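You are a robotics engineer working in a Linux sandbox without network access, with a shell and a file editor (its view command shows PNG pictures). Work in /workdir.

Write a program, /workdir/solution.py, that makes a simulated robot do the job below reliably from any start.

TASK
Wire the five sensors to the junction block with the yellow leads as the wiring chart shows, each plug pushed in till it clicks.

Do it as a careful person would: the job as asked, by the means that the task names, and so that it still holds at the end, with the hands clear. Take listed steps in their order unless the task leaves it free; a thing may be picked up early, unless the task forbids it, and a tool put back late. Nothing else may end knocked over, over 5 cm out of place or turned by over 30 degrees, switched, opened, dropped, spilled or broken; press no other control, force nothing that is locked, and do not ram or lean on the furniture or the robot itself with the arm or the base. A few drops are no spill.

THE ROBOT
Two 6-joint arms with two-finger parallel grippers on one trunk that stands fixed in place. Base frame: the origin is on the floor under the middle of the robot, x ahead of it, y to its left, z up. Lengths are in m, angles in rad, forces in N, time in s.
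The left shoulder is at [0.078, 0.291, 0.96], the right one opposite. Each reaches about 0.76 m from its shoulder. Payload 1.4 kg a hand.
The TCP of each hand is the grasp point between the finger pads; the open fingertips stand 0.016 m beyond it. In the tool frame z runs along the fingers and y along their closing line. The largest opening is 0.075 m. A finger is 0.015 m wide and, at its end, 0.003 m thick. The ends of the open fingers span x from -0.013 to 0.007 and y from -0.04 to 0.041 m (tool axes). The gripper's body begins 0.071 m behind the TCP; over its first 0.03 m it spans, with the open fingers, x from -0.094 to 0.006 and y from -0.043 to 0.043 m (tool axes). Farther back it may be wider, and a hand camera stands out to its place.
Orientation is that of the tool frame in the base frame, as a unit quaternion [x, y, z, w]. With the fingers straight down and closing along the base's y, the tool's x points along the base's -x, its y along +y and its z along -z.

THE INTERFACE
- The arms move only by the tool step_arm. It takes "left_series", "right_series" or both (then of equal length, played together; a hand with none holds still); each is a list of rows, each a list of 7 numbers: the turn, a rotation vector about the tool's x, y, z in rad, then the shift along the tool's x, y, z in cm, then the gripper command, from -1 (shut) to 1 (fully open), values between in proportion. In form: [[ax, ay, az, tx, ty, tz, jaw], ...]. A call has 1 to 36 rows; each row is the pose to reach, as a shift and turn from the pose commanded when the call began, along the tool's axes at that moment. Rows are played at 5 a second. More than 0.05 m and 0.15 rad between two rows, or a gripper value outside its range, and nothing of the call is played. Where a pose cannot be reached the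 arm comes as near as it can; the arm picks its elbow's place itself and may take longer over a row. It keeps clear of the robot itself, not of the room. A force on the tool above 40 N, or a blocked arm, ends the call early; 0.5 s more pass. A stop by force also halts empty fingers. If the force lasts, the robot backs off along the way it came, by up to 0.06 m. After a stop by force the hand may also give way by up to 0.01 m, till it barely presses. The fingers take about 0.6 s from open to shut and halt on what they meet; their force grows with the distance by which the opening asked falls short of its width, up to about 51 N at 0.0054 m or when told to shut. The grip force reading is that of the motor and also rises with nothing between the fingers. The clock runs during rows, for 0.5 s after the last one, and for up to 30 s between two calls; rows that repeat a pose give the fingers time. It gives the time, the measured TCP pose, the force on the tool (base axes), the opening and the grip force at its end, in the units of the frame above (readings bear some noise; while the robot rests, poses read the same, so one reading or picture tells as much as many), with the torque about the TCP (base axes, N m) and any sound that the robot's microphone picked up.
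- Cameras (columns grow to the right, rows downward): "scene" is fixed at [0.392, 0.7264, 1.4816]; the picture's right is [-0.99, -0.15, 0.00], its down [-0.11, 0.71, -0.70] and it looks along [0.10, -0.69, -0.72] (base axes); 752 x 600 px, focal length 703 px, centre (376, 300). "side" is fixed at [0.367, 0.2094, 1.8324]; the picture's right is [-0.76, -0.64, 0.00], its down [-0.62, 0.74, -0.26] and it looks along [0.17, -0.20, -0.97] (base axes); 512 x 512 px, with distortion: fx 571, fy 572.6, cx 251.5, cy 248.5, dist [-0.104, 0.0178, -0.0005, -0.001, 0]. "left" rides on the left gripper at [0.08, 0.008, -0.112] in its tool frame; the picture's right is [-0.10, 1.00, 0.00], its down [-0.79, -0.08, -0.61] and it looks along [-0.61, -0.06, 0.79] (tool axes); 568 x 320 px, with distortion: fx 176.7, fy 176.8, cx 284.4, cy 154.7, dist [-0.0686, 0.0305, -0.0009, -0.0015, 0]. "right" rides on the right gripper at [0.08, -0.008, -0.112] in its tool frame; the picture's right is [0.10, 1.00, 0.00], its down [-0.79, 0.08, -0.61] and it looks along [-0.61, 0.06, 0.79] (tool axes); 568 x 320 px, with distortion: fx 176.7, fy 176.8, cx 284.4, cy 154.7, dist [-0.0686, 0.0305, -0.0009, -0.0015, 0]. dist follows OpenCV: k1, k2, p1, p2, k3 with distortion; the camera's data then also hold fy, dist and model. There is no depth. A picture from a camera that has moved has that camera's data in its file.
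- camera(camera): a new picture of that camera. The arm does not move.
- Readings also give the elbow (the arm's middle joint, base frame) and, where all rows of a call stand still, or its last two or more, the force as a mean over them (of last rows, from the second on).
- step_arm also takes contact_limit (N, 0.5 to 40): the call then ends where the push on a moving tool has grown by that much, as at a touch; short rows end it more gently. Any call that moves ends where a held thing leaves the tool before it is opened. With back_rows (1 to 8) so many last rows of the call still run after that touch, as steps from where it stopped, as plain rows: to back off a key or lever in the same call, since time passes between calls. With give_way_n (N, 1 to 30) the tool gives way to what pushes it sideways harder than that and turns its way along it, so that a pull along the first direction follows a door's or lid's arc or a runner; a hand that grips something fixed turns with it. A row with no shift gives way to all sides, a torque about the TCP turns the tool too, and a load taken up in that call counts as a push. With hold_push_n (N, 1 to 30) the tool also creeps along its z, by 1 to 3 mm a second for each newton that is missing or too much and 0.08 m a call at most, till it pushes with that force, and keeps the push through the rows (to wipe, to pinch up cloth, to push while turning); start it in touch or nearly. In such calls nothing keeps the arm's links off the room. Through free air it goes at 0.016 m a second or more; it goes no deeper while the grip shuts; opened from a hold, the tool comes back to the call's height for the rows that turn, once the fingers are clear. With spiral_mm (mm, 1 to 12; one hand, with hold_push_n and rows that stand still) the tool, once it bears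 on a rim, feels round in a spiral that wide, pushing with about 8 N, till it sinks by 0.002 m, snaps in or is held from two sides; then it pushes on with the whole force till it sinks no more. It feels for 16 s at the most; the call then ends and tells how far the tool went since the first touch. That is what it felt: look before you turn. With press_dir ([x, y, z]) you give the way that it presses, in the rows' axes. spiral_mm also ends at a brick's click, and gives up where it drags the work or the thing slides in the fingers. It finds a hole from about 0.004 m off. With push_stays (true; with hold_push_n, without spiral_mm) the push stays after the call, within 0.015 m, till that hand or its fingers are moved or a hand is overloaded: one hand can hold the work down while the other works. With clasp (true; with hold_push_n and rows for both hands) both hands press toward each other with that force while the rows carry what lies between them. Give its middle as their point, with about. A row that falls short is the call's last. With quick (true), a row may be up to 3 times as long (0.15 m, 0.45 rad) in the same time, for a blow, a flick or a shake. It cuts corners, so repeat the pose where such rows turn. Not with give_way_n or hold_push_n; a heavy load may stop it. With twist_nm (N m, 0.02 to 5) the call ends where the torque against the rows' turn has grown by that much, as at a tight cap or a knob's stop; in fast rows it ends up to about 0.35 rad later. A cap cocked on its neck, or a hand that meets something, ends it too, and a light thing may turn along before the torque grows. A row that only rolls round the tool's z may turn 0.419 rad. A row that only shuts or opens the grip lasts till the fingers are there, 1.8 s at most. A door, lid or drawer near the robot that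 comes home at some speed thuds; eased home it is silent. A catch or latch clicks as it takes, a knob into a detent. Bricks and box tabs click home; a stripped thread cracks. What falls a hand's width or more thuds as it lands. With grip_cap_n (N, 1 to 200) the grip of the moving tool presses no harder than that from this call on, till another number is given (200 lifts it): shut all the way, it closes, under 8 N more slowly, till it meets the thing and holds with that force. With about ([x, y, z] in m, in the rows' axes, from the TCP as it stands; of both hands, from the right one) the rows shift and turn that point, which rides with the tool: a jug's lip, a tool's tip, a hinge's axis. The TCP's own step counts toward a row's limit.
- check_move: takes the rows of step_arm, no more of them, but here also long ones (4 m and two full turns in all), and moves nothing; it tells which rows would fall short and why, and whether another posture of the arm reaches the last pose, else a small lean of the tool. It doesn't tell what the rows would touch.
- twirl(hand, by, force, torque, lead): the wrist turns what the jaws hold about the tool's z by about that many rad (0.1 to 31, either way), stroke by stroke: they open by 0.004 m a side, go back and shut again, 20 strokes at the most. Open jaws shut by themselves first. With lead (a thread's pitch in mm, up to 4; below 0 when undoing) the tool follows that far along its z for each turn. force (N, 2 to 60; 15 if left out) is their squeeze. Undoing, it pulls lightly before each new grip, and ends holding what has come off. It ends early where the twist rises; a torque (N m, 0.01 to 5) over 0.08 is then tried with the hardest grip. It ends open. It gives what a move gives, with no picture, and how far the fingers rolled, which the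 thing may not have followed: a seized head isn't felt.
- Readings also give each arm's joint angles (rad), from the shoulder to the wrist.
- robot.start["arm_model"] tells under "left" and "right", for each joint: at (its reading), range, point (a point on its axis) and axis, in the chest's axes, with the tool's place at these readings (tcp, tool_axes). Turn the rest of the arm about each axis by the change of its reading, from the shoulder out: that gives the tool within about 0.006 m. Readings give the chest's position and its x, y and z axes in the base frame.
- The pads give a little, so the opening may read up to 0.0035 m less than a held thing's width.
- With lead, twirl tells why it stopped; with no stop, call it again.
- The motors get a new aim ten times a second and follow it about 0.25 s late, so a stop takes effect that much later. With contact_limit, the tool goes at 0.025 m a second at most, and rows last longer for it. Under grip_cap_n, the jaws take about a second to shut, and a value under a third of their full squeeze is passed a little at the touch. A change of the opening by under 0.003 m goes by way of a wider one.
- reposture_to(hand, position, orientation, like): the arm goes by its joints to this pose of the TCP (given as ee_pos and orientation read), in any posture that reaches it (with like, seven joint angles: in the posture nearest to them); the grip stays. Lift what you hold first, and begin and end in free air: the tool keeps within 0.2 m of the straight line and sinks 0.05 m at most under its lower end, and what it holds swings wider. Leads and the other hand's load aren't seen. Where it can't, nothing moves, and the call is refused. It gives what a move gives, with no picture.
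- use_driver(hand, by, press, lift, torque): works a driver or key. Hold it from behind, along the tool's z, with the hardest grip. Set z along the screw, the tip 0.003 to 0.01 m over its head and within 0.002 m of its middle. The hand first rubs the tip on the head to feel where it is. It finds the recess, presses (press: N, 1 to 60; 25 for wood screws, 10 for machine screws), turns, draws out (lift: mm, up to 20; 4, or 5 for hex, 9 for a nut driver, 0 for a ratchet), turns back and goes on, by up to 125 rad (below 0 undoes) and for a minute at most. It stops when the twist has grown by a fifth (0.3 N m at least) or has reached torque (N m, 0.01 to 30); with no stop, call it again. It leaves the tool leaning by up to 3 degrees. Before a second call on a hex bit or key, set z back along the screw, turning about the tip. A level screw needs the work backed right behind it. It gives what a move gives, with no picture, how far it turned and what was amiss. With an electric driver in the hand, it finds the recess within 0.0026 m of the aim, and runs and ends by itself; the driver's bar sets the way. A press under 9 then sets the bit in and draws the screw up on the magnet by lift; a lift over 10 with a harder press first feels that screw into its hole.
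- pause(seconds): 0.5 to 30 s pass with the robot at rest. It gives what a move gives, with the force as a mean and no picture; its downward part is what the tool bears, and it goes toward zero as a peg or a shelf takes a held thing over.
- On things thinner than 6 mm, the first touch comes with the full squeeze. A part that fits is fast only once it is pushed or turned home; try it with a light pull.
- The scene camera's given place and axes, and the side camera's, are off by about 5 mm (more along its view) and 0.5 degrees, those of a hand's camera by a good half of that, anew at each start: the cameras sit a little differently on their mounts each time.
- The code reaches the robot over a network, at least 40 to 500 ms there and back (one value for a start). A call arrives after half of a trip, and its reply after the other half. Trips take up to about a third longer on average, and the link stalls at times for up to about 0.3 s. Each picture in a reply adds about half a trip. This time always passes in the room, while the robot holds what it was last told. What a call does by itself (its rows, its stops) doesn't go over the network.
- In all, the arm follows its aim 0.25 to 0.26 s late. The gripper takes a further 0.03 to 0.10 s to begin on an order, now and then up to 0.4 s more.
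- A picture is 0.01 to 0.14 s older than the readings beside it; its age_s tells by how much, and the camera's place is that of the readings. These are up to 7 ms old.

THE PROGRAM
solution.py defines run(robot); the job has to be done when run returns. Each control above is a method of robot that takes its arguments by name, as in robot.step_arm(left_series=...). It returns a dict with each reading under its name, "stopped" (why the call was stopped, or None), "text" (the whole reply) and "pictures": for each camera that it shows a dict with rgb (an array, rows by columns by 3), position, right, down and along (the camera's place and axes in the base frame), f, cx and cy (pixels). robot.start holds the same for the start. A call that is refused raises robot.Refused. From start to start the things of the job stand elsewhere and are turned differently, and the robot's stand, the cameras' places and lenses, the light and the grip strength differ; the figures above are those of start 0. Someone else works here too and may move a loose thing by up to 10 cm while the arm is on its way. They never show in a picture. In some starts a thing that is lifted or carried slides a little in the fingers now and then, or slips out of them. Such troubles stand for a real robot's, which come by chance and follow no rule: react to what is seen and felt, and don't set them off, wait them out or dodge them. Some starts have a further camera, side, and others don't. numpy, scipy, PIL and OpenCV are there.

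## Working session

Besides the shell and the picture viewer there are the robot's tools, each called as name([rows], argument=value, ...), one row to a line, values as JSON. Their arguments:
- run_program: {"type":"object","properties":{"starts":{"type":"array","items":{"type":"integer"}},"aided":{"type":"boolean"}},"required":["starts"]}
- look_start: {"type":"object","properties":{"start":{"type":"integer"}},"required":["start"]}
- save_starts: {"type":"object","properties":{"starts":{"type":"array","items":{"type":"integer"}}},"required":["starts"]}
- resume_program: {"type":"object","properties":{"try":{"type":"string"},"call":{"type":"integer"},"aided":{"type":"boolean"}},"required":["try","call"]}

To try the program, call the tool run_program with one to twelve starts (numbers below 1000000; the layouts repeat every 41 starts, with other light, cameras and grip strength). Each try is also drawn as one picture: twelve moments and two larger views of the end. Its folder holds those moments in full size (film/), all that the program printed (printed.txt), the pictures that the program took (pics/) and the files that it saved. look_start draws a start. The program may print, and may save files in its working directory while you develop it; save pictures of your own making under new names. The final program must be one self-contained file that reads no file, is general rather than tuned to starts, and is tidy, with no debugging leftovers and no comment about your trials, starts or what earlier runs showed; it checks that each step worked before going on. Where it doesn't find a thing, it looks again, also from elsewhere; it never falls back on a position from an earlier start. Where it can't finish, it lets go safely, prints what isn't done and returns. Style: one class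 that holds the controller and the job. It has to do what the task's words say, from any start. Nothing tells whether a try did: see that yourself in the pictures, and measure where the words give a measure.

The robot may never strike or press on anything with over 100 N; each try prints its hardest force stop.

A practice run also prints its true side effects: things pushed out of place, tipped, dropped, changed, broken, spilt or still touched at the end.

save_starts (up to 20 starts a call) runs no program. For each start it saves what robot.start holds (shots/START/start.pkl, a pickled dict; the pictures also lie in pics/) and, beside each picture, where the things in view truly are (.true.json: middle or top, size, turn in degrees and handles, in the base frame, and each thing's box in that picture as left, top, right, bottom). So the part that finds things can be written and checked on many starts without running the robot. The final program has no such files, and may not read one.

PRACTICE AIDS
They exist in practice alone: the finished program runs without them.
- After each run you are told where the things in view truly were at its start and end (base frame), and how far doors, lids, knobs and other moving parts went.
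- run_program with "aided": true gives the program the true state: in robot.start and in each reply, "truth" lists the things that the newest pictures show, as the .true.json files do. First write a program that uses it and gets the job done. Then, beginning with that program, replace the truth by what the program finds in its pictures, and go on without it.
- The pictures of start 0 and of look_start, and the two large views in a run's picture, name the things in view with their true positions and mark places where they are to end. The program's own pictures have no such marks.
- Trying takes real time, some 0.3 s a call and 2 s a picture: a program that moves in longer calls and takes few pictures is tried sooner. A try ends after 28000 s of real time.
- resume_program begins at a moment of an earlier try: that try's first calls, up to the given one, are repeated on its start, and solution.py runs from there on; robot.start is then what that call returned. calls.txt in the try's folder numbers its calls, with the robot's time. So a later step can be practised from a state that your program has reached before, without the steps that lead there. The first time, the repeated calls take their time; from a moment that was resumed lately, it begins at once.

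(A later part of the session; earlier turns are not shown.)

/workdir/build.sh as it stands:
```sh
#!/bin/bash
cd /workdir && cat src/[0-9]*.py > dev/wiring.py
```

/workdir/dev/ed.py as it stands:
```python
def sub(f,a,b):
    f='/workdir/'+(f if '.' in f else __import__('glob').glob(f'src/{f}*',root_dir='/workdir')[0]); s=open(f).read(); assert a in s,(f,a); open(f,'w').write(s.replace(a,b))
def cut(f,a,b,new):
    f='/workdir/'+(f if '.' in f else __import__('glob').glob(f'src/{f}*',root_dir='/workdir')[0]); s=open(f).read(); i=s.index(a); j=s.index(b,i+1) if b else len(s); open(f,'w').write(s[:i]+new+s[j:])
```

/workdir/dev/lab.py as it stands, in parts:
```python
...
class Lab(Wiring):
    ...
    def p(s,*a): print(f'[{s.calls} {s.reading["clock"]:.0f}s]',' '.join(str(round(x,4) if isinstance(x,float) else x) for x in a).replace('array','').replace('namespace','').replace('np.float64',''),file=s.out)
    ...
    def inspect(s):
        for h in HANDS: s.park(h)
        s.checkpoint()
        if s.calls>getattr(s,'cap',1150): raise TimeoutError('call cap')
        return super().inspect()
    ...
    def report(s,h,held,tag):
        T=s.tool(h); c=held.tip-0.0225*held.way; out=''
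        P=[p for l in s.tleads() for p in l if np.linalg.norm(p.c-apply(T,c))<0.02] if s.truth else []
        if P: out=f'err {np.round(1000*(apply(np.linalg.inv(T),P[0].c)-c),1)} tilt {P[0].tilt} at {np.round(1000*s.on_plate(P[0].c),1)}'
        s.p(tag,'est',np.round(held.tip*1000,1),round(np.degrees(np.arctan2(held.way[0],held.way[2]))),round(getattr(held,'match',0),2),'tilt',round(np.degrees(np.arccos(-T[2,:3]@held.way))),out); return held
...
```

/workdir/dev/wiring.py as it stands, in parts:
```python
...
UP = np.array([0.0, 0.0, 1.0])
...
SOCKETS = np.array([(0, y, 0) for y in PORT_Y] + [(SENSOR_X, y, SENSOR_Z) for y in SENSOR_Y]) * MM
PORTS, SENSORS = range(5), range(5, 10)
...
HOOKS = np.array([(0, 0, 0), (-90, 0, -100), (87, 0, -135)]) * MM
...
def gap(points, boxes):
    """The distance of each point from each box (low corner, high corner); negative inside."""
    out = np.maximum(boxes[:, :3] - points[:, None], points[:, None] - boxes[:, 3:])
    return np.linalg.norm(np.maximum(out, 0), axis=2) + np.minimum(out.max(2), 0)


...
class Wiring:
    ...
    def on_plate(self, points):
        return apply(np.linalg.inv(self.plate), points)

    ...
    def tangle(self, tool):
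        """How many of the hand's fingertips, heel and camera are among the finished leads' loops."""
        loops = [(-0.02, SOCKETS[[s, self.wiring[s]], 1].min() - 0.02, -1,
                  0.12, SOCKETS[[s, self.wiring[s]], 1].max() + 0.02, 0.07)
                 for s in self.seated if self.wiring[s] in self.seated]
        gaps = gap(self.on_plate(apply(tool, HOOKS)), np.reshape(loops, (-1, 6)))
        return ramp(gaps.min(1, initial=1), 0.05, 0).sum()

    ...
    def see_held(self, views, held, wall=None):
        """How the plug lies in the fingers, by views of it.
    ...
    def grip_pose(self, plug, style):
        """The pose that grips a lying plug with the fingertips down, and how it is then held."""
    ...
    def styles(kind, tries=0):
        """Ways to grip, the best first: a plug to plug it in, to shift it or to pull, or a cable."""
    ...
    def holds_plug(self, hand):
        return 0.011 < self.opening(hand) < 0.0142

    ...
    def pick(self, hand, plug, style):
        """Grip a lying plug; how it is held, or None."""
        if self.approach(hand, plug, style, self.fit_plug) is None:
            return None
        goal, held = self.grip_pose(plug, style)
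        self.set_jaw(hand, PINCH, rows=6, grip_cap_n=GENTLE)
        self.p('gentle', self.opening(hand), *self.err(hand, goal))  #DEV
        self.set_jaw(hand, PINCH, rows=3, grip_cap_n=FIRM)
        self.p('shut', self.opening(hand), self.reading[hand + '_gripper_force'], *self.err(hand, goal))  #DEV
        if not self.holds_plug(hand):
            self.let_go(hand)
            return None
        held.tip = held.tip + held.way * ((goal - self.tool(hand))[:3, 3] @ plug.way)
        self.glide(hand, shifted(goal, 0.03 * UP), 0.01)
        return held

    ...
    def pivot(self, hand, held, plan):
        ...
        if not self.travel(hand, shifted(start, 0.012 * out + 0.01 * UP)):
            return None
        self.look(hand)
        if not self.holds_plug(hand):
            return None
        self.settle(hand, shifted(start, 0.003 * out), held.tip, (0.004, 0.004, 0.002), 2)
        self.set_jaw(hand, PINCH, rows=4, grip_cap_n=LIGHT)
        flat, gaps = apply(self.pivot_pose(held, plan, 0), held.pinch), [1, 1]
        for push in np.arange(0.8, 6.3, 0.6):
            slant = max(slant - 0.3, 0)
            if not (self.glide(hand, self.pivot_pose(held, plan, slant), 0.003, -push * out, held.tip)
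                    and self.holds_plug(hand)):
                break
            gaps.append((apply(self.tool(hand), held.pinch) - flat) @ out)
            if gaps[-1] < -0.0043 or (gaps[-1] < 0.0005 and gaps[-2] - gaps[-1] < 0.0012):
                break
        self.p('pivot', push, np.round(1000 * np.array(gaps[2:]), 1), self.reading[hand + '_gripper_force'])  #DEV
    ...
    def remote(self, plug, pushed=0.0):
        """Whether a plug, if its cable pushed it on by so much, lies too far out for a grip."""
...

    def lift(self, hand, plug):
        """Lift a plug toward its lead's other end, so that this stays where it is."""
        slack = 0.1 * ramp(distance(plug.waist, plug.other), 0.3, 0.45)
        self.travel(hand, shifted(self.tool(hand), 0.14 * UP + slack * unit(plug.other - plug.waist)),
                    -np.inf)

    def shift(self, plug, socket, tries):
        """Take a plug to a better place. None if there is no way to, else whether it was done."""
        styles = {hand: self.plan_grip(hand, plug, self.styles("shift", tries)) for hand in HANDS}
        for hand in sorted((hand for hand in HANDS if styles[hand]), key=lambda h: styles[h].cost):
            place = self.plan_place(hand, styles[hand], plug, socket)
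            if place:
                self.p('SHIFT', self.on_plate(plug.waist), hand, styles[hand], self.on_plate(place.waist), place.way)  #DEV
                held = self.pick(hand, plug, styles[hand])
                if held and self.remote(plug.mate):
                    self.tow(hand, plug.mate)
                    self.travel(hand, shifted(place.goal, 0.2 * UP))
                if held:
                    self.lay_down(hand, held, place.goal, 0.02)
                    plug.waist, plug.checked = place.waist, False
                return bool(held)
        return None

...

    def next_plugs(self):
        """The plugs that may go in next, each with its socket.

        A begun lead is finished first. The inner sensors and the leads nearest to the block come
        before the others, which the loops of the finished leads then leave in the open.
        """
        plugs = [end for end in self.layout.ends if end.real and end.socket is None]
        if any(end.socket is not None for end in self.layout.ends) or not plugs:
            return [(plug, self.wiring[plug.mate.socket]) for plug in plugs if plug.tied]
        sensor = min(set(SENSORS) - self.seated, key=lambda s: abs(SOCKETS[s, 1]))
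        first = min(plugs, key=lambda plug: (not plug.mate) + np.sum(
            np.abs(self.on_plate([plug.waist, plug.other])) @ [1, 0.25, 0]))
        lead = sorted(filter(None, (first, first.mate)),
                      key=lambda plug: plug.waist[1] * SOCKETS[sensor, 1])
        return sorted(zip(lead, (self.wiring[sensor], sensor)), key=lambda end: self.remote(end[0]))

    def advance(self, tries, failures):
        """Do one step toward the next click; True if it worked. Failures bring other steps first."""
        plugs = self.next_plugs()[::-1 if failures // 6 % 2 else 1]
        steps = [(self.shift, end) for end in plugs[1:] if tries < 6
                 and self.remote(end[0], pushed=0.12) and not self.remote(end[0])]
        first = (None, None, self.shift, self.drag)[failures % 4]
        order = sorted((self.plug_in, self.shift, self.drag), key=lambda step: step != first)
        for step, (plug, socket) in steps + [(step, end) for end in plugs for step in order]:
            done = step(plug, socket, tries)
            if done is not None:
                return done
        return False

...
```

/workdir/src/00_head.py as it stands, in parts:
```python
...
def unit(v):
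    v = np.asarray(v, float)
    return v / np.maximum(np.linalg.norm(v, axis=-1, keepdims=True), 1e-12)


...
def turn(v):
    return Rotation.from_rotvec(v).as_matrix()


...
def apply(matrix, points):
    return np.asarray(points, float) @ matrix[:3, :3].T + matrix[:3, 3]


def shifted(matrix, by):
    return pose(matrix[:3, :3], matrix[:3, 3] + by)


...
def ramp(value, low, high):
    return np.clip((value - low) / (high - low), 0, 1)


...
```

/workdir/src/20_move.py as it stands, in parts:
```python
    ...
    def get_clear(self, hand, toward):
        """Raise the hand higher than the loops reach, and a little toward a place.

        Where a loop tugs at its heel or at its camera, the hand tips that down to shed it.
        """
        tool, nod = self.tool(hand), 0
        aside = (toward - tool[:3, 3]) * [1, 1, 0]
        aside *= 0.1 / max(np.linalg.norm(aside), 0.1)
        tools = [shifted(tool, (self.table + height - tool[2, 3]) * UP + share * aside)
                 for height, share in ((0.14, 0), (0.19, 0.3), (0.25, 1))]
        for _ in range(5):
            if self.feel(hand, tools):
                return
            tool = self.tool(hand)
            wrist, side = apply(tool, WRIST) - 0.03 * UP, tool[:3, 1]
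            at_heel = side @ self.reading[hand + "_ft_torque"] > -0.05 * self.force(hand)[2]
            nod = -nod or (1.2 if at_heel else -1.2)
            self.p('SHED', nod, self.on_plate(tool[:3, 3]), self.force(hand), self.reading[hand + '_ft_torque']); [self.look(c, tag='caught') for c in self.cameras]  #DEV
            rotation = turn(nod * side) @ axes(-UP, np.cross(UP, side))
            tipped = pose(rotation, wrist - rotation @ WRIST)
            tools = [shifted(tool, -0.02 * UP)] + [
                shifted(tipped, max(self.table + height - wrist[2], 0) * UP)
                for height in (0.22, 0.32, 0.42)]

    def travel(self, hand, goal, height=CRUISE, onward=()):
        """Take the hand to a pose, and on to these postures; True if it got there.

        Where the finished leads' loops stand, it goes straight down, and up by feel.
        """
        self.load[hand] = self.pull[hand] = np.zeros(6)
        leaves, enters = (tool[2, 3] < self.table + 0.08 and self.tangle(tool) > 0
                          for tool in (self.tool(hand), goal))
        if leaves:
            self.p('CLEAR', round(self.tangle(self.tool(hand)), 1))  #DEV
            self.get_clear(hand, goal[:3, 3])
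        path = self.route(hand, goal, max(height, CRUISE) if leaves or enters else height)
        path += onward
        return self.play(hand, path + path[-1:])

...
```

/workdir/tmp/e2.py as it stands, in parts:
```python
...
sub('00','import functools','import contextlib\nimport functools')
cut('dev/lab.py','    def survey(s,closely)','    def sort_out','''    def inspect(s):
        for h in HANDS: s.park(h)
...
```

```bash
cd /workdir; cat src/60_survey.py src/65_free.py src/15_clear.py
```

```text
    # ------------------------------------------------------------ telling the leads apart

    def mouth(self, socket):
        return apply(self.plate, SOCKETS[socket])

    def loose_plugs(self, views, count):
        """The count best plugs that these views show, each plug once."""
        for view in views:
            view.plugs = getattr(view, "plugs", None) or self.find_plugs(view)
        plugs = []
        for plug in sorted((p for view in views for p in view.plugs), key=lambda p: -p.match):
            bodies = [other.waist + np.arange(-0.02, 0.021, 0.005)[:, None] * other.way
                      for other in plugs]
            if plug.match > 0.25 and all(distance(b, plug.waist).min() > 0.0095 for b in bodies):
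                plugs.append(Record(**vars(plug), socket=None, checked=False, missed=0))
        for plug, old in itertools.product(plugs, self.layout.ends if self.layout else []):
            if old.socket is None and distance(plug.waist, old.waist) < 0.012:
                plug.missed = old.missed
                if old.checked and abs(plug.way @ old.way) > 0.9:
                    plug.waist, plug.way, plug.checked = old.waist, old.way, True
        return plugs[:count]

    def remembered(self, ends):
        """What the last survey says against each two of these ends being one lead's.

        As in a layout's regrets, the last two rows and columns stand for ends that aren't seen.
        """
        if not self.layout:
            return 0
        apart = distance([[end.waist] for end in ends], [old.waist for old in self.layout.ends])
        apart = np.pad(apart, (0, 2), constant_values=0.05)
        stayed = apart < 0.012
        moves = np.where(stayed, 0, 1 + 30 * apart + 6 * stayed.any(0) + 6 * stayed.any(1)[:, None])
        costs = moves[:, None, :, None] + moves[None, :, None, :] + self.layout.regrets / 2
        return np.minimum(costs.min((2, 3)), 20)

    def reopen(self, socket):
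        """Note that a plug has come out of this socket, and which lead it belongs to."""
        self.seated.remove(socket)
        if self.layout and self.wiring[socket] in self.seated:
            self.layout.ends[:0] = [Record(waist=self.mouth(s), socket=s)
                                    for s in (socket, self.wiring[socket])]
            self.layout.regrets = np.pad(self.layout.regrets, (2, 0), constant_values=100)
            self.layout.regrets[[0, 1], [1, 0]] = 0

    @staticmethod
    def regrets(costs, count):
        """For each two ends, how much dearer the cheapest count pairs get if they are a pair."""
        @functools.lru_cache(None)
        def best(free, pairs):
            if pairs == 0 or len(free) < 2 * pairs:
                return 1e6 * pairs
            first, rest = min(free), free - {min(free)}
            return min(best(rest, pairs),
                       *(costs[first, other] + best(rest - {other}, pairs - 1) for other in rest))

        ends = range(len(costs))
        totals = costs + [[best(frozenset(ends) - {a, b}, count - 1) if a != b else 1e6
                           for b in ends] for a in ends]
        return totals - totals.min()

    def clutter(self, views, places):
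        """How much lies on the table around each of these places for a plug."""
        around = np.array(list(itertools.product(np.arange(-0.04, 0.031, 0.005),
                                                 np.arange(-0.024, 0.025, 0.003))))
        points = [place.waist + around @ [place.way, np.cross(UP, place.way)] for place in places]
        black, _, cable, valid = sum(sample(self.lead_maps(view), project(view, points)).mean(1)
                                     for view in views).T
        return (black + cable + 0.01) / (valid + 0.05)

    def sort_out(self, views):
        """The loose plugs and the seated ends of unfinished leads, each with its mate if seen."""
        unfinished = [pair for pair in self.wiring.items() if not set(pair) <= self.seated]
        plugs = self.loose_plugs(views, len(SOCKETS) - len(self.seated) + 2)
        if not plugs:
            return None
        ends = plugs + [Record(waist=self.mouth(s), socket=s)
                        for s, _ in unfinished if s in self.seated]
        traces, lines = zip(*(self.trace(view, plugs) for view in views))
        loose, known = len(plugs), len(ends)
        costs = np.full((known + 2,) * 2, 10.0)
        costs[:loose, :loose] = np.minimum(np.mean(traces, 0) + np.min(traces, 0), 44) / 2
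        places = np.array([end.waist for end in ends])
        costs[:known, :known] += 100 * (distance(places[:, None], places) > LEAD + 0.07)
        costs += self.remembered(ends)
        for plug, own in zip(plugs, zip(*lines)):
            plug.line = min(own, key=lambda line: line.cost)
        doubts = np.array([70 * max(0.5 - plug.match, 0) + 0.5 * plug.line.cost + 4 * plug.missed
                           for plug in plugs] + [-1000] * (known - loose) + [24, 24])
        regrets = self.regrets(costs + doubts + doubts[:, None],
                               min(len(unfinished), known + 2) // 2)
        for end, row, doubt in zip(ends, regrets, doubts):
            end.real = row.min() < 1e-6
            end.mate = ends[row.argmin()] if end.real and row.argmin() < known else None
            end.margin, end.doubt = np.sort(row)[1], doubt
            end.other, end.tied = (end.mate or end).waist, (end.mate or end).socket is not None
        sure = sum(bool(end.mate) and end.doubt < 12 and (end.socket is None or end.margin > 6)
                   for end in ends) == len(unfinished)
        return Record(ends=ends, regrets=regrets, sure=sure, views=views)

    def look_from(self, hand, tilt, asides):
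        """Views from a hand over the plate at these distances from its middle."""
        views, self.jaw[hand] = [], 0.075
        for y in asides:
            place = apply(self.plate, [0.04 + 0.1 * tilt, y * HANDS[hand], CRUISE])
            self.travel(hand, pose(axes((np.sin(tilt), 0, -np.cos(tilt)), (-1, 0, 0)), place))
            views.append(self.look(hand))
        self.park(hand)
        return views

    def above_sockets(self, view):
        """The colours that a view shows where each socket's plug would stand."""
        points = self.mouth(slice(None))[:, None] + np.arange(0, 0.056, 0.002)[:, None] * UP
        colours = sample(view.rgb, project(view, points))
        return np.log(colours / np.percentile(view.rgb, 75, axis=(0, 1)) + 0.1)

    def inspect(self):
        """Clear views from the fixed cameras; a socket that looks empty again counts as open."""
        for hand in HANDS:
            self.park(hand)
        views = [self.look(name) for name in self.cameras]
        if views and self.seated:
            change = np.mean([np.abs(self.above_sockets(view) - self.empty[view.name])
                              for view in views], (0, 2, 3))
            socket = min(self.seated, key=lambda s: change[s])
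            if change[socket] < 0.35: self.p('FAINT', socket, change[socket])  #DEV
            if change[socket] < (0.7 if "pop" in self.sounds else 0.18):
                self.p('UNSEATED', socket)  #DEV
                self.reopen(socket)
        self.sounds = []
        return views

    def survey(self, views, closely):
        """See how the leads lie, by these views and where needed from the hands as well."""
        layout = None if closely else self.sort_out(views)
        if not (layout and layout.sure):
            for hand in HANDS:
                views = views + self.look_from(hand, 0.1, [0.32, 0.1])
            layout = self.sort_out(views)
        self.layout = layout

    # ------------------------------------------------ a lead caught in the chart's foot

    def corner(self, side):
        """The chart's left (-1) or right (1) front corner."""
        return apply(self.chart, [side * CARD[0, 3], 0, 0])

    def snagged(self, plug):
        """The side on which a plug's cable runs into the chart's foot, or nearly so; else 0."""
        near, far = apply(np.linalg.inv(self.chart), [plug.waist, plug.other])
        side = np.sign(near[0])
        if not plug.real or not side * far[0] < CARD[0, 3] < side * near[0]:
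            return 0
        return side * (np.interp(CARD[0, 3], (side * far[0], side * near[0]),
                                 (far[2], near[2])) < 0.014)

    def plan_touch(self, hand, chart, side):
        """The pose in which shut fingertips touch a chart by its corner; None if out of reach."""
        spot = apply(chart, [side * (CARD[0, 3] - 0.018), 0.016, 0])
        out = unit((spot - self.links[hand].foot) * [1, 1, 0])
        for pitch, roll in ((0.9, 0), (0.8, 0), (0.7, 0), (0.6, 0.3), (0.5, 1), (0.4, 1.2)):
            fingers = out * np.cos(pitch) - UP * np.sin(pitch)
            rotation = turn(-HANDS[hand] * roll * fingers) @ axes(fingers, -out)
            tool = pose(rotation, spot - rotation @ (FINGER_APEX * [1, 0, 1]))
            if self.margin(hand, self.posture(hand, tool)) > 0.04:
                return tool
        return None

    def touch(self, hand, goal):
        """Set the fingertips on the chart in this pose; the pose before it from which they came."""
        before = shifted(goal, 0.025 * self.chart[:3, 2])
        beside = shifted(before, self.chart[:3, :3] @ [-0.12 * HANDS[hand], 0, 0.02])
        self.jaw[hand] = 0
        if self.travel(hand, beside) and self.glide(hand, before):
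            self.glide(hand, goal, 0.005)
        return beside

    def plan_pull(self, hand, held, ends, other):
        """The poses that take a held plug along a line, clear of the other hand in that pose."""
        centres, radii = self.hand_balls(AJAR)
        way, options = unit((ends[1] - ends[0]) * [1, 1, 0]), []
        for yaw, lean, tilt in itertools.product(np.linspace(-1.2, 1.2, 7),
                                                 np.linspace(-0.6, 0.6, 5), (0, -0.3, -0.6)):
            heading = turn(yaw * UP) @ way
            rotation = turn(lean * heading) @ axes(heading * np.sin(tilt) - UP * np.cos(tilt),
                                                   heading)
            tools = [pose(rotation, end - rotation @ held.pinch) for end in ends]
            apart = (distance(apply(tools[0], centres)[:, None], apply(other, centres))
                     - radii - radii[:, None]).min()
            room = min(self.room(hand, tool) for tool in tools)
            options.append((2 * abs(yaw) + abs(lean) + tilt + 100 * max(0.05 - apart, 0)
                            + 500 * max(0.006 - room, 0), tools))
            if options[-1][0] <= min(o[0] for o in options): note = (yaw, lean, tilt, apart, room)  #DEV
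        self.p('plan pull', np.array(note))  #DEV
        return min(options, key=lambda option: option[0])[1]

    def haul(self, hand, goal, side, enough):
        """Pull a held lead toward a pose, till the chart's corner has followed it by enough."""
        corner, start = self.corner(side), self.tool(hand)
        move = between(start, goal)
        for share in np.linspace(0, 1, int(np.linalg.norm(move[:3]) / 0.02) + 2)[1:]:
            pulled = self.glide(hand, start @ nudge(share * move), 0.005) and self.holds_plug(hand)
            self.follow_chart()
            if not pulled or distance(self.corner(side), corner) > enough:
                break
        return distance(self.corner(side), corner) > 0.008

    def lean(self, hand, goal, push):
        """Push from a pose, but not so hard that the wrist counts as blocked; the force met."""
        q = self.posture(hand, goal)
        strain = self.strain(hand, q, push, np.zeros(3))
        share = min(1, 0.13 / np.abs(strain).max())
        self.glide(hand, goal, push=share * push, urge=1)
        unhindered = self.jacobian(hand, q, np.zeros(3)) @ strain
        moved = (self.tool(hand) - goal)[:3, 3]
        return np.linalg.norm(push) * np.clip(share - moved @ push / (unhindered @ push), 0, 1)

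    def peel(self, hand, other, side):
        """Pull a taut lead out of the chart's foot while the other hand holds the chart back."""
        start, stop = self.tool(hand), self.plan_touch(other, self.chart, side)
        if stop is None or not self.holds_plug(hand):
            return False
        way, beside = unit(start[:3, 3] - self.corner(side)), self.touch(other, stop)
        tensions, gone, free = [0], 0, False
        while len(tensions) < 30 and gone < 0.22 and self.holds_plug(hand) and not free:
            force = min(tensions[-1] + 2, 16)
            self.lean(other, stop, -0.8 * force * way)
            tensions.append(self.lean(hand, shifted(start, gone * way), force * way))
            gone = (self.tool(hand) - start)[:3, 3] @ way
            free = gone > 0.06 and max(tensions[-3:]) < 2.5
            self.follow_chart(); self.p('peel', force, tensions[-1], gone, self.err(other, stop)[0], self.force(hand), self.opening(hand), np.abs(list(self.load.values())).max(1))  #DEV
        self.glide(hand, self.tool(hand))
        self.glide(other, beside)
        self.park(other)
        return free

    def free(self, plug, side, tries):
        """Do a step toward freeing the lead of a plug beside the chart; True once it is free."""
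        hand, other = sorted(HANDS, key=lambda hand: HANDS[hand] * side)
        style = self.plan_grip(hand, plug, self.styles("pull", tries))
        self.p('FREE', self.on_plate(plug.waist), plug.way, hand, style and (style.yaw, style.tilt, style.lean, style.cost))  #DEV
        held = style and self.pick(hand, plug, style)
        if not held:
            return False
        length, firm = distance(self.corner(side), plug.waist), style.cost < 0.9 + 0.1 * tries
        depth = (self.on_plate(self.corner(side))[0] - 0.1) / length
        angle = np.arccos(np.clip(depth, 0.5, 0.92 if firm else 0.7))
        way = -turn(side * angle * UP) @ self.plate[:3, 0]
        rising = unit(way + (0.4 if firm else 0.1) * UP)
        stop = self.plan_touch(other, shifted(self.chart, 0.02 * way), side)
        ends = self.corner(side) + np.outer([length + 0.02, length + 0.07], rising)
        first, last = self.plan_pull(hand, held, ends, np.eye(4) if stop is None or not firm else stop)
        self.p('draw', way, length, firm)  #DEV
        self.glide(hand, shifted(first, -0.02 * rising), 0.01)
        free = firm and (not self.haul(hand, last, side, 0.008) or self.peel(hand, other, side))
        free = free and self.holds_plug(hand)
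        place = Record(waist=apply(self.tool(hand), held.pinch), way=way)
        place.waist[2] = self.table + PLUG_RADIUS
        style = self.plan_grip(hand, place, self.styles("pull", tries)) or style
        self.lay_down(hand, held, self.grip_pose(place, style)[0], -0.01)
        plug.waist, plug.checked = place.waist, False
        return free

    def restore_chart(self, side):
        """Push a corner of the chart that was drawn forward back to where it stood."""
        home = apply(self.chart_home, [side * CARD[0, 3], 0, 0])
        hand = min(HANDS, key=lambda hand: distance(self.links[hand].foot, home))
        goals = [self.plan_touch(hand, chart, side) for chart in (self.chart, self.chart_home)]
        if (home - self.corner(side)) @ self.plate[:3, 0] > 0.02 and not any(g is None for g in goals):
            self.touch(hand, goals[0])
            self.glide(hand, goals[1], 0.005)
            self.glide(hand, goals[0])
            self.park(hand)
            self.follow_chart()

    def free_leads(self):
        """Free each lead that lies caught in the chart's foot."""
        self.survey(self.inspect(), closely=False)
        plugs = self.layout.ends if self.layout and self.cameras else []
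        for plug, side in [(plug, self.snagged(plug)) for plug in filter(self.snagged, plugs)]:
            for tries in range(5):
                free = self.free(plug, side, tries)
                self.survey(self.inspect(), closely=False)
                self.follow_chart()
                if free or not self.layout:
                    break
                plug = min((end for end in self.layout.ends if end.real),
                           key=lambda end: distance(end.waist, plug.waist))
            self.restore_chart(side)
            self.restore_chart(-side)

    # ----------------------------------------------------------------- clearance

    @staticmethod
    def fittings():
        """The plate, the block and the sensors as boxes in the plate's frame."""
        return np.array([(-55, -340, TABLE_Z, 35, 350, PLATE_Z), (-40, -110, TABLE_Z, 22, 110, 0)]
                        + [(-38, y - 25, TABLE_Z, 20, y + 25, SENSOR_Z) for y in SENSOR_Y]) * MM

    def obstacles(self):
        """The block, the sensors and the seated plugs as boxes in the plate's frame."""
        return np.vstack([self.fittings()[1:]] + [
            np.tile(SOCKETS[s], 2) + np.array([-5, -5, 0, 5, 5, 40]) * MM for s in self.seated])

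    def on_plate(self, points):
        return apply(np.linalg.inv(self.plate), points)

    def ground(self, points):
        """The height of the table or the plate under each of these points."""
        low, high = self.fittings()[0].reshape(2, 3)
        points = self.on_plate(points)
        above_plate = ((points > low) & (points < high))[..., :2].all(-1)
        return self.table + (PLATE_Z - TABLE_Z) * MM * above_plate

    @staticmethod
    def hand_balls(opening):
        """Balls that cover the fingers, the gripper and the camera: centres and radii."""
        balls = [(-44, 0, z, 33) for z in (-120, -150, -180, -205)]
        balls += [(87, 0, -125, 17), (55, 0, -132, 8), (20, 0, -138, 8)]
        for side in (1, -1):
            balls += [(x, 30 * side, -86, 17) for x in (-80, -44, -8)]
            for t in np.linspace(0.1, 1, 6):
                y = side * (opening / MM / 2 + 1.5 + 18 * t)
                balls += [(5 - 3 * t, y, 14 - 60 * t, 2 + 6 * t),
                          (-2 - 84 * t, y, 14 - 68 * t, 2 + 6 * t)]
        balls = np.array(balls) * MM
        return balls[:, :3], balls[:, 3]

    def room(self, hand, tool, push=None, point=None):
        """The hand's clearance (m) in a pose, where 0.1 rad to a joint's end counts as 1 cm."""
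        aim = self.posture(hand, tool)
        if self.margin(hand, aim) < 0:
            return 0.1 * self.margin(hand, aim)
        room = 0.1 * self.margin(hand, aim)
        if push is not None:
            aim = aim + self.strain(hand, aim, push, point)
        centres, radii = self.hand_balls(AJAR)
        balls, chest = apply(tool, centres), self.robot.start["chest position"]
        boxes = [*self.obstacles(), (-1, -1, -1, 1, 1, TABLE_Z * MM - 0.008),
                 (-0.1, -1, -1, 1, -0.5, 0.08)]
        gaps = [gap(self.on_plate(balls), np.array(boxes)), gap(balls - chest, TRUNK),
                gap(apply(self.forward(hand, aim), centres) - chest, TRUNK)]
        if self.chart is not None:
            gaps.append(gap(apply(np.linalg.inv(self.chart), balls), CARD) - 0.012)
        return min(room, 0.1 * self.margin(hand, aim), (np.hstack(gaps).min(1) - radii).min())

    def tangle(self, tool):
        """How many of the hand's fingertips, heel and camera are among the finished leads' loops."""
        loops = [(-0.02, SOCKETS[[s, self.wiring[s]], 1].min() - 0.02, -1,
                  0.12, SOCKETS[[s, self.wiring[s]], 1].max() + 0.02, 0.07)
                 for s in self.seated if self.wiring[s] in self.seated]
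        gaps = gap(self.on_plate(apply(tool, HOOKS)), np.reshape(loops, (-1, 6)))
        return ramp(gaps.min(1, initial=1), 0.05, 0).sum()

    def nearest_posture(self, hand, tool):
        """A posture within the joints' ranges that has the tool at or near this pose."""
        arm = self.links[hand]
        for _ in range(30):
            q = self.posture(hand, tool)
            if q[2] + arm.bend > 0.3:
                break
            tool = shifted(tool, 0.005 * unit((arm.foot - tool[:3, 3]) * [1, 1, 0]))
        return np.clip(q, arm.ranges[:, 0] + 0.03, arm.ranges[:, 1] - 0.03)
```

```bash
cd /workdir; cat dev/ed.py dev/t32.py dev/exp_hook2.py dev/exp_hook.py dev/sm.py dev/lg.sh | head -170
```

```text
def sub(f,a,b):
    f='/workdir/'+(f if '.' in f else __import__('glob').glob(f'src/{f}*',root_dir='/workdir')[0]); s=open(f).read(); assert a in s,(f,a); open(f,'w').write(s.replace(a,b))
def cut(f,a,b,new):
    f='/workdir/'+(f if '.' in f else __import__('glob').glob(f'src/{f}*',root_dir='/workdir')[0]); s=open(f).read(); i=s.index(a); j=s.index(b,i+1) if b else len(s); open(f,'w').write(s[:i]+new+s[j:])
import sys; sys.path.insert(0,'/workdir/dev')
from t26 import *
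import os
if not os.path.exists('tmp/leads.pkl'):
    D={}
    for i in range(20):
        w=setup(i); D[i]=(w.plate[0,3],[sorted([w.on_plate(e.waist)[:2],w.on_plate(e.other)[:2]],key=lambda p:p[1]) for e in w.layout.ends if e.real and e.mate and id(e)<id(e.mate)])
    pickle.dump(D,open('tmp/leads.pkl','wb'))
D=pickle.load(open('tmp/leads.pkl','rb'))
Z=dict(P=(0.084,0.165),O=(-0.185,-0.084),R=(-0.042,0.235),G=(-0.275,0),B=(0.042,0.305))
def danger(p,done):
    d=0
    for k in done:
        a,b=Z[k]; ys=p[1]-np.sign(p[1])*np.array([0,0.1])
        d=max(d,ramp(p[0],0.18,0.12)*ramp(np.minimum(ys-a,b-ys),-0.04,0.0).mean()*(1 if k in 'PO' else 0.7))
    return d
def total(leads,order): return sum(danger(p,order[:k]) for k,l in enumerate(leads) for p in l)
orders=[o for o in itertools.permutations('PORGB') if o.index('P')<o.index('R')<o.index('B') and o.index('O')<o.index('G')]
for i,(x,leads) in D.items():
    leads=sorted(leads,key=lambda l:np.sum(np.abs(l)@[1,0.25]))
    b=min(orders,key=lambda o:total(leads,o))
    bb=min(((total([leads[j] for j in p],o)+0.1*sum(abs(j-k) for k,j in enumerate(p)),p,o) for o in orders for p in itertools.permutations(range(len(leads)))))
    print(i,round(x,2),'%.1f'%total(leads,'PORGB'),'%.1f'%total(leads,b),''.join(b),'%.1f'%total([leads[j] for j in bb[1]],bb[2]),''.join(map(str,bb[1])),''.join(bb[2]),' | '.join('%.0f,%.0f %.0f,%.0f'%tuple(100*np.ravel(l)) for l in leads))
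import sys,glob; sys.path.insert(0,'/workdir/dev')
from lab import *
from exp_hook import pickstate
def job(w):
    h=[h for h in HANDS if not w.parked(h)][0]
    w.jaw[h]=PINCH if w.holds_plug(h) else w.opening(h)
    w.relax(h)
    if w.holds_plug(h):
        plug,socket=min((e for e in w.layout.ends if e.real),key=lambda e:distance(e.waist,w.tool(h)[:3,3])),3; style=w.plan_grip(h,plug,w.styles('plug'))
        w.lift(h,plug); w.p('lifted',w.opening(h),w.force(h))
    if not w.holds_plug(h): w.park(h)
    for c in w.cameras: w.look(c)
    w.p('end',w.sounds)
def run(robot): guarded(job,pickstate(robot))(robot)
import sys,glob; sys.path.insert(0,'/workdir/dev')
from lab import *
def pickstate(robot):
    s=os.getcwd().split('start')[-1].split('_')[0]; best=None
    for f in glob.glob(f'/workdir/runs/037_start{s}/state_*.pkl'):
        c=pickle.load(open(f,'rb'))['reading']['clock']
        if c<=robot.start['clock']+1 and (not best or c>best[0]): best=(c,f)
    return best[1]
def job(w):
    h=[h for h in HANDS if not w.parked(h)][0]
    w.jaw[h]=0 if w.holds_plug(h) else w.opening(h)
    w.relax(h)
    for c in list(w.cameras)+[h]: w.look(c,False)
    t=w.tool(h)
    for k in range(1,13):
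        w.glide(h,shifted(t,0.02*k*UP),0.01,urge=1)
        w.p('up',round(w.tool(h)[2,3]-w.table,3),w.force(h),w.reading[h+'_ft_torque'],np.round(1000*(w.aim[h]-w.joints(h))),*w.err(h,shifted(t,0.02*k*UP)))
        if k%3==0:
            for c in w.cameras: w.look(c)
        if 'pop' in w.sounds or np.linalg.norm(w.force(h))>13:
            for c in list(w.cameras)+[h]: w.look(c,False)
            break
def run(robot): guarded(job,pickstate(robot))(robot)
# one line per attempt
import sys,re,glob
for d in sorted(glob.glob('/workdir/runs/%03d_start%s'%(int(sys.argv[1]),sys.argv[2] if len(sys.argv)>2 else '*'))):
    print('==',d[-11:]); cur=''
    for l in open(d+'/out.txt'):
        t=l.split(); n=t[0][1:] if t else ''
        if re.search(r'\] (PLUG|SHIFT|DRAG)',l):
            if cur: print(cur)
            x=re.findall(r'-?\d*\.\d*',(l+'[').split('[',2)[2])[:2]; h=re.search(r"'(l|r)",l)
            cur=f"{n} {t[2][0]}{t[3] if t[2]=='PLUG' else ''}{h.group(1) if h else '-'} {float(x[0])*1000:.0f},{float(x[1])*1000:.0f}" if len(x)>1 else l.strip()
        elif ' high ' in l: cur+=' high'
        elif ' shut ' in l: cur+=' o%.1f'%(1000*float(t[3]))
        elif 'walled est' in l and 'err' in l: cur+=(' U' if 'unw' in l else ' w')
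        elif 'touch est' in l and 'err' in l: cur+=' t'+l.split('tilt')[-1].split()[0]
        elif 'snap' in l: cur+=' OK'
        elif '>>' in l: cur+=' R' if 'out of reach' in l else ' LEFT' if 'left the tool' in l else ' {'+' '.join(t[4:])[:60]+'}'
        elif 'Error' in l or 'NOTE' in l: cur+=' !'+l.strip()[:100]
    print(cur, l.split(']')[0])
#!/bin/bash
# lg.sh run_start from to
r=$(printf "%03d_start%s" ${1%_*} ${1#*_})
awk -v a=$2 -v b=$3 '{n=substr($1,2)+0; if(n>=a&&n<=b){$2="";print}}' /workdir/runs/$r/out.txt | grep -vE "${4:-CHECKPOINT}" | cut -c1-${5:-140}
```

```bash
cd /workdir; cp -r src src_bak_048; cat > tmp/e.py <<'EOF'
import sys; sys.path.insert(0,'dev')
from ed import *
cut('15','    def tangle(','    def nearest_posture','''    def tangle(self, tool, more=()):
        """How many of a hand's fingertips, heel and camera are among the finished leads' loops.

        The sensors in more count as wired already.
        """
        wired = [s for s in SENSORS if s in more or {s, self.wiring.get(s)} <= self.seated]
        spans = [np.sort(SOCKETS[[s, self.wiring[s]], 1]) for s in wired]
        loops = [(-0.02, low - 0.02, -1, 0.12, high + 0.02, 0.07) for low, high in spans]
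        gaps = gap(self.on_plate(apply(tool, HOOKS)), np.reshape(loops, (-1, 6)))
        return ramp(gaps.min(1, initial=1), 0.05, 0).sum()

''')
cut('70','    def lift(','    def shift(','''    def lift(self, hand, plug):
        """Lift a plug toward its lead's other end, so that this stays where it is."""
        tool, lead = self.tool(hand), plug.other - plug.waist
        if self.tangle(tool):
            self.get_clear(hand, plug.other)
        else:
            slack = 0.1 * ramp(np.linalg.norm(lead), 0.3, 0.45)
            self.travel(hand, shifted(tool, 0.14 * UP + slack * unit(lead)), -np.inf)

''')
sub('20',"""            self.p('CLEAR', round(self.tangle(self.tool(hand)), 1))  #DEV
""","")
sub('20',"""        tool, nod = self.tool(hand), 0
""","""        self.p('CLEAR', round(self.tangle(self.tool(hand)), 1))  #DEV
        tool, nod = self.tool(hand), 0
""")
cut('70','    def next_plugs(','    def advance(','''    def next_sensor(self, plugs):
        """The sensor to wire next if these plugs are to go in in turn.

        On each side the inner sensors come first, and the sides alternate so that the loops of
        the finished leads leave the most plugs in the open.
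        """
        plain = self.styles("plug")[0]
        grips = [self.grip_pose(plug, plain)[0] for plug in plugs]
        sensors = sorted(set(SENSORS) - self.seated, key=lambda s: abs(SOCKETS[s, 1]))
        orders = [order for order in itertools.permutations(sensors) if all(
            SOCKETS[a, 1] / SOCKETS[b, 1] < 1 for a, b in itertools.combinations(order, 2))]
        return min(orders, key=lambda order: sum(
            self.tangle(grip, order[:k // 2]) for k, grip in enumerate(grips)))[0]

    def next_plugs(self):
        """The plugs that may go in next, each with its socket.

        A begun lead is finished first; then the lead nearest to the block follows.
        """
        plugs = [end for end in self.layout.ends if end.real and end.socket is None]
        if any(end.socket is not None for end in self.layout.ends) or not plugs:
            return [(plug, self.wiring[plug.mate.socket]) for plug in plugs if plug.tied]
        plugs.sort(key=lambda plug: (not plug.mate) + np.sum(
            np.abs(self.on_plate([plug.waist, plug.other])) @ [1, 0.25, 0]))
        sensor = self.next_sensor(plugs)
        lead = sorted(filter(None, (plugs[0], plugs[0].mate)),
                      key=lambda plug: plug.waist[1] * SOCKETS[sensor, 1])
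        return sorted(zip(lead, (self.wiring[sensor], sensor)), key=lambda end: self.remote(end[0]))

''')
sub('50',"for push in np.arange(0.8, 6.3, 0.6):","for push in (*np.arange(0.8, 6.3, 0.6), 7.2, 8.4, 9.6):")
sub('50',"""        if not self.holds_plug(hand):
            return None
        return self.report(hand, self.see_held([view""","""        if not self.holds_plug(hand) or gaps[-1] > 0.005:
            return None
        return self.report(hand, self.see_held([view""")
sub('dev/lab.py',"'cap',1150","'cap',1700")
EOF
python tmp/e.py; ./build.sh; python dev/t34.py 37 | tail -15; cat dev/t26.py | head -30
```

```text
037_11 52 push 3.2 [-2.2, -4.0, -3.5] grip 5.5 tip [13.5, -0.5, 39.3] ang 32.0 len 31.4 m 0.2 err [-0.2, 0.2, -0.8] tilt 7.0 6.0 touch 1 1
037_14 957 push 6.2 [3.7, 2.0, 1.1] grip 5.7 tip [17.7, 0.0, 37.9] ang 37.0 len 32.2 m 0.23 err [-0.6, -0.1, 1.0] tilt 23.0 6.0 touch 1 1
037_14 1021 push 3.2 [3.0, -0.5, -0.1] grip 5.4 tip [13.8, -0.3, 40.7] ang 26.0 len 32.7 m 0.25 err [0.2, -0.5, 0.7] tilt 10.0 6.0 touch 1 1
037_18 211 push 6.2 [0.4, -3.8, -3.7] grip 5.1 tip [12.2, -0.2, 44.0] ang 29.0 len 35.2 m 0.2 err [-0.1, -0.5, 0.8] tilt 15.0 6.0 touch 1 1
/037_6 359 push 3.8 [-0.8, -2.2, -2.6] grip 5.2 tip [9.6, -0.2, 41.1] ang 22.0 len 31.6 m 0.19 err [-0.4, 0.0, 1.2] tilt 9.0 6.0 touch 1 1
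/037_7 468 push 5.6 [3.5, -3.1, -3.1] grip 5.0 tip [11.8, -0.4, 43.4] ang 32.0 len 34.5 m 0.17 err [-0.0, -0.1, 1.4] tilt 25.0 6.0 touch 1 1
/037_9 385 push 4.4 [-0.3, -2.6, -3.4] grip 5.1 tip [5.2, -0.1, 44.1] ang 19.0 len 33.5 m 0.21 err [0.4, -0.1, -1.0] tilt 9.0 6.0 touch 1 1
/037_5 248 push 3.8 [3.0, -1.0, -1.4] grip 5.1 tip [14.6, -0.2, 37.9] ang 29.0 len 30.6 m 0.17 err [-0.3, -0.1, 2.1] tilt 15.0 5.0 touch 2 1
037_19 308 push 3.2 [1.5, -2.7, -2.8] grip 5.6 tip [7.8, -0.7, 44.0] ang 21.0 len 33.9 m 0.21 err [0.4, -0.1, -0.1] tilt 8.0 2.0 touch 3 1
037_19 692 push 6.2 [1.5, -1.4, -3.9] grip 5.6 tip [8.9, 0.4, 41.8] ang 27.0 len 32.1 m 0.21 err [0.4, -0.4, 0.2] tilt 14.0 2.0 touch 3 1
037_19 563 push 3.8 [2.9, -3.8, -4.1] grip 5.4 tip [-2.6, -0.4, 45.9] ang -3.0 len 35.0 m 0.2 err [0.0, 0.0, -0.1] tilt 7.0 1.0 touch 5 1
/037_5 427 push 3.8 [4.9, -2.1, -9.4] grip 3.3 tip [5.5, -0.4, 49.9] ang 21.0 len 39.3 m 0.21 err [0.6, 0.1, -0.4] tilt 1.0 1.0 touch 3 1
/037_7 338 push 3.8 [1.5, -2.1, -1.8] grip 4.7 tip [7.4, 0.3, 48.6] ang 17.0 len 38.3 m 0.16 err [1.1, -0.1, -1.9] tilt 8.0 0.0 touch 3 1
[27.37005663 31.52744269 33.77146418 34.98170951 36.21394748 38.46620578
 41.09123994]
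import sys; sys.path.insert(0,'/workdir/dev')
from vis import *
P=pickle.load(open('/workdir/tmp/plates.pkl','rb'))
def setup(i):
    w=W(i); w.plate=P[i,'scene']; w.table=w.plate[2,3]+TABLE_Z*MM; w.p=lambda *a:None
    vs=[w.view_of(c,w.robot.start['pictures'][c]) for c in ('scene',) if c in w.robot.start['pictures']]
    w.read_chart(vs); w.layout=w.sort_out(vs); return w
if __name__=='__main__':
  print(W(0).links['left'])
  for i in range(20):
    w=setup(i); C=np.linalg.inv(w.chart); best=[]
    for e in w.layout.ends:
        if e.real and e.mate:
            a,b=apply(C,[e.waist,e.other])
            if abs(a[0])>0.21 and b[0]*np.sign(a[0])<0.21:
                t=(0.21*np.sign(a[0])-a[0])/(b[0]-a[0]); best.append(((a+t*(b-a))[2]/0.866,a[0],e))
    d,x,e=min(best,key=lambda b:b[0]); print(i,round(d*1000),round(x*1000),e.waist,[ (lambda s:s and (s.yaw,s.tilt,s.lean))(w.plan_grip(h,e,w.styles('shift'))) for h in HANDS] if d<0.03 else '')
```

```bash
cd /workdir; dev/lg.sh 37_4 20 190 "CHECKPOINT|survey" 150; grep -l "peel" runs/*/out.txt | tr '\n' ' '
```

```text
[21  calibrate right True [70. 88.]
[23  calibrate right True [150. 171.]
[25  look right True [55. 68.] [ 1.8 -2.5 -6.9] [-0.9 0.6 0. ]
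[25  stretch right True [55. 68.]
[26  chart [ 0.2836 0.1343 -0.0205] 0.5196 [4.5142 7.9259] [4 3 2 1 0] [2 4 0 3 1]
[27  FREE [ 0.285 -0.1753 -0.0255] [-0.0026 -1. 0. ] right ((-0.25), -0.8, (0.38), (1.7411059388817844))
[29  look right False [1. 5.] [-0. 0. 0.] [0. 0. 0.]
[29  pick fit [ 0.2848 -0.1766 -0.0255] [-0.0045 -1. 0. ] 0.6499
[31  look right False [0. 0.] [-0. 0. -0.] [0. 0. 0.]
[31  pick fit [ 0.2833 -0.1728 -0.0255] [-0.0067 -1. 0. ] 0.61
[38  landed [ 0.5 -0.9 -3.4] [ 0. -0.1 0. ] [-6.4 -0.5 2.1]
[39  gentle 0.0135 [ 3.9 -0.1 -2.8] [ 0.1 -1.1 0.2]
[40  >> step_arm stopped in row 3 (right hand): the held thing left the tool; the commanded pose is now the measured one
[42  shut 0.0075 0.1 [9.9 1.4 5.7] [ 0.7 -2.7 0.4]
[48  follow [ 2. 2. -3.] 0.78
[48  FREE [ 0.2828 -0.1748 -0.0255] [-0.0067 -1. 0. ] right ((-0.25), -0.55, (0.38), (1.4911059388817844))
[50  look right False [ 5. 17.] [-0. 0. 0.] [0. 0. 0.]
[50  pick fit [ 0.296 -0.1758 -0.0255] [ 0.0101 -0.9999 0. ] 0.6712
[53  follow [ 2. 2. -3.] 0.78
[53  FREE [ 0.2947 -0.1784 -0.0255] [ 0.0101 -0.9999 0. ] right ((-0.25), -0.8, (0.38), (1.7411059388817844))
[55  look right False [0. 4.] [-0. -0. 0.1] [0. 0. 0.]
[55  pick fit [ 0.296 -0.1767 -0.0255] [-0.0088 -1. 0. ] 0.661
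[57  look right False [0. 0.] [-0. -0. 0.1] [0. 0. 0.]
[57  pick fit [ 0.2931 -0.1817 -0.0255] [-0.0041 -1. 0. ] 0.6373
[60  landed [0.8 0.6 0.1] [ 0.2 -0.2 -0. ] [-4.9 -0.7 1.7]
[61  gentle 0.0114 [ 2.3 1.1 -0.4] [ 0.4 -0.4 -0.1]
[62  >> step_arm stopped in row 3 (right hand): the held thing left the tool; the commanded pose is now the measured one
[64  shut 0.0081 0.0 [6.4 1.7 6.9] [ 0.7 -1.6 -0.1]
[70  follow [ 2. 2. -2.] 0.78
[70  FREE [ 0.3158 -0.1726 -0.0255] [ 0.2413 -0.9705 0. ] right ((-0.75), -0.8, (0.38), (2.3924581400350013))
[72  look right False [0. 0.] [-0. -0. 0.] [0. 0. 0.]
[72  pick fit [ 0.3173 -0.1731 -0.0255] [ 0.2297 -0.9733 0. ] 0.6678
[74  look right False [0. 0.] [-0. -0. 0.] [0. 0. 0.]
[74  pick fit [ 0.3146 -0.1757 -0.0255] [ 0.2423 -0.9702 0. ] 0.6361
[78  landed [ 2.1 1.1 -3.9] [ 0.2 -0.2 -0. ] [-4.8 -1.6 2.8]
[83  landed [ 2.2 1. -2.5] [ 0. -0.7 0. ] [-3.6 -0.6 1.3]
[84  gentle 0.007 [6.6 2.4 2.8] [ 0.2 -1.8 0.1]
[85  shut 0.007 0.1 [6.5 2.4 2.6] [ 0.3 -1.7 0.2]
[91  follow [ 2. 2. -2.] 0.78
[91  FREE [ 0.3161 -0.1732 -0.0255] [ 0.2423 -0.9702 0. ] right ((-0.75), -0.8, (0.38), (2.3924581400350013))
[93  look right False [0. 1.] [-0. -0. -0.] [0. 0. 0.]
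[93  pick fit [ 0.3248 -0.1716 -0.0255] [ 0.3119 -0.9501 0. ] 0.6685
[96  follow [ 2. 2. -3.] 0.78
[97  PLUG 0 [ 0.0701 -0.1975 -0.0255] [ 0.2905 -0.9569 0. ] ('right', (0.0), 0.25, (0.0))
[100  pick fit [ 0.0696 -0.1984 -0.0255] [ 0.2555 -0.9668 0. ] 0.5918
[102  pick fit [ 0.0702 -0.1984 -0.0255] [ 0.2577 -0.9662 0. ] 0.4931
[104  landed [-3.8 -3.4 0.2] [-0.7 0.7 -0.4] [-5.9 -2.2 3.9]
[105  gentle 0.013 [-1.8 -2.4 0.1] [-0.7 0.2 -0.4]
[106  shut 0.0122 52.9 [-1.7 -2.3 0.1] [-0.7 0.2 -0.4]
[107  lifted est [30.3 -0. 18. ] 76 0 tilt 90 err [0.1 0.1 2.5] tilt 90 at [ 71. -204. 0.]
[108  seen est [32.1 -0.5 16.9] 78 0.31 tilt 93 err [-0.9 1.1 1.6] tilt 90 at [ 71. -204. 0.]
[108  pivot plan (1, 0, 0.6)
[119  pivot 3.8 [12.4 5.2 0.7 -2.4 -3.6 -4.7] 5.5
[121  flat est [17.9 -0.5 38.3] 34 0 tilt 1 err [-2.9 -2.8 3.3] tilt 3 at [28. 38. -2.]
[124  walled est [16.2 -0.2 39.9] 34 0.19 tilt 2 err [ 0.6 0.3 -1.2] tilt 3 at [35. 39. 32.]
[128  over est [16.2 -0.2 39.9] 34 0.19 tilt 0 err [ 0.4 -0.5 -0.5] tilt 2 at [-0. 83. 31.]
[128  again est [16.8 -0.4 39.3] 36 0.26 tilt 2 err [ 0.3 -0.3 -0.2] tilt 2 at [-0. 83. 31.]
[132  touch est [16.2 -0.2 39.9] 34 0.19 tilt 0 err [-0.4 0.1 -0.4] tilt 2 at [-0. 84. 20.]
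[133  press 4 [-1.1 0.2 -5.2] [1.2 1.6 4.7]
[134  press 9 [-2.7 0.2 -8.9] [ 0.5 -0.4 9. ]
[135  >> step_arm heard: snap
[135  press 15 [ -5.7 -0.1 -15. ] [ 1.1 2. 14.2]
[140  PLUG 7 [ 0.099 0.3414 -0.0255] [-0.0671 0.9977 0. ] ('left', (0.0), 0.35, (0.0))
[143  pick fit [ 0.0994 0.3361 -0.0255] [-0.0453 0.999 0. ] 0.4963
[145  pick fit [ 0.0989 0.3371 -0.0255] [-0.0387 0.9993 0. ] 0.4981
[150  landed [-1.4 0.4 -2.6] [-0. 0.1 0.2] [-5.8 -1. 3.4]
[151  gentle 0.013 [ 1.5 0.9 -2.5] [ 0.5 -0.1 -0.1]
[152  shut 0.0122 52.9 [ 1.5 1. -2.6] [ 0.5 -0.1 -0.1]
[153  lifted est [30.1 0. 21.5] 70 0 tilt 90 err [-0. 0.6 -0.8] tilt 90 at [ 98. 341. 1.]
[154  seen est [31.4 1. 21.4] 71 0.3 tilt 91 err [-0.1 -1. -1.3] tilt 90 at [ 98. 341. 1.]
[154  pivot plan (7, 0, 0.38)
[163  pivot 2.6 [14.6 6.6 -0.2 -1.4] 5.1
[165  flat est [11.5 1. 42.3] 22 0 tilt 0 err [-2.1 -0.9 1.1] tilt 4 at [ 27. 164. 3.]
[168  walled est [11.6 -0.2 42.9] 26 0.19 tilt 5 err [-0.4 0.2 -1.4] tilt 5 at [ 36. 164. 39.]
[172  over est [11.6 -0.2 42.9] 26 0.19 tilt 0 err [-0.4 -0.4 -0.6] tilt 0 at [ 1. 165. 38.]
[172  again est [13.5 -0.2 42.8] 29 0.23 tilt 3 err [-1.3 -0.4 -1. ] tilt 0 at [ 1. 165. 38.]
[176  touch est [11.6 -0.2 42.9] 26 0.19 tilt 0 err [ 0.5 0.1 -1.5] tilt 1 at [ 1. 165. 30.]
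[177  press 4 [-0.6 0.2 -3.7] [-0.9 0.5 2.6]
[178  press 9 [-1.3 0.4 -5.1] [ 2.2 -0.5 7.5]
[179  press 15 [-3.5 -0.2 -9. ] [ 2.5 -0.9 11. ]
[180  >> step_arm heard: snap
[180  press 16 [ -4.2 0.3 -13. ] [-2.7 -0.4 13.8]
[185  PLUG 4 [ 0.0932 0.1835 -0.0255] [-0.3487 0.9372 0. ] ('left', (0.0), 0.35, (0.0))
[187  pick fit [ 0.0935 0.1802 -0.0255] [-0.3652 0.9309 0. ] 0.41
[189  pick fit [ 0.0932 0.1801 -0.0255] [-0.3787 0.9255 0. ] 0.4219
runs/035_start19/out.txt runs/035_start60/out.txt runs/036_start101/out.txt runs/036_start19/out.txt runs/036_start4/out.txt runs/036_start60/out.txt runs/036_start86/out.txt runs/037_start19/out.txt 
```

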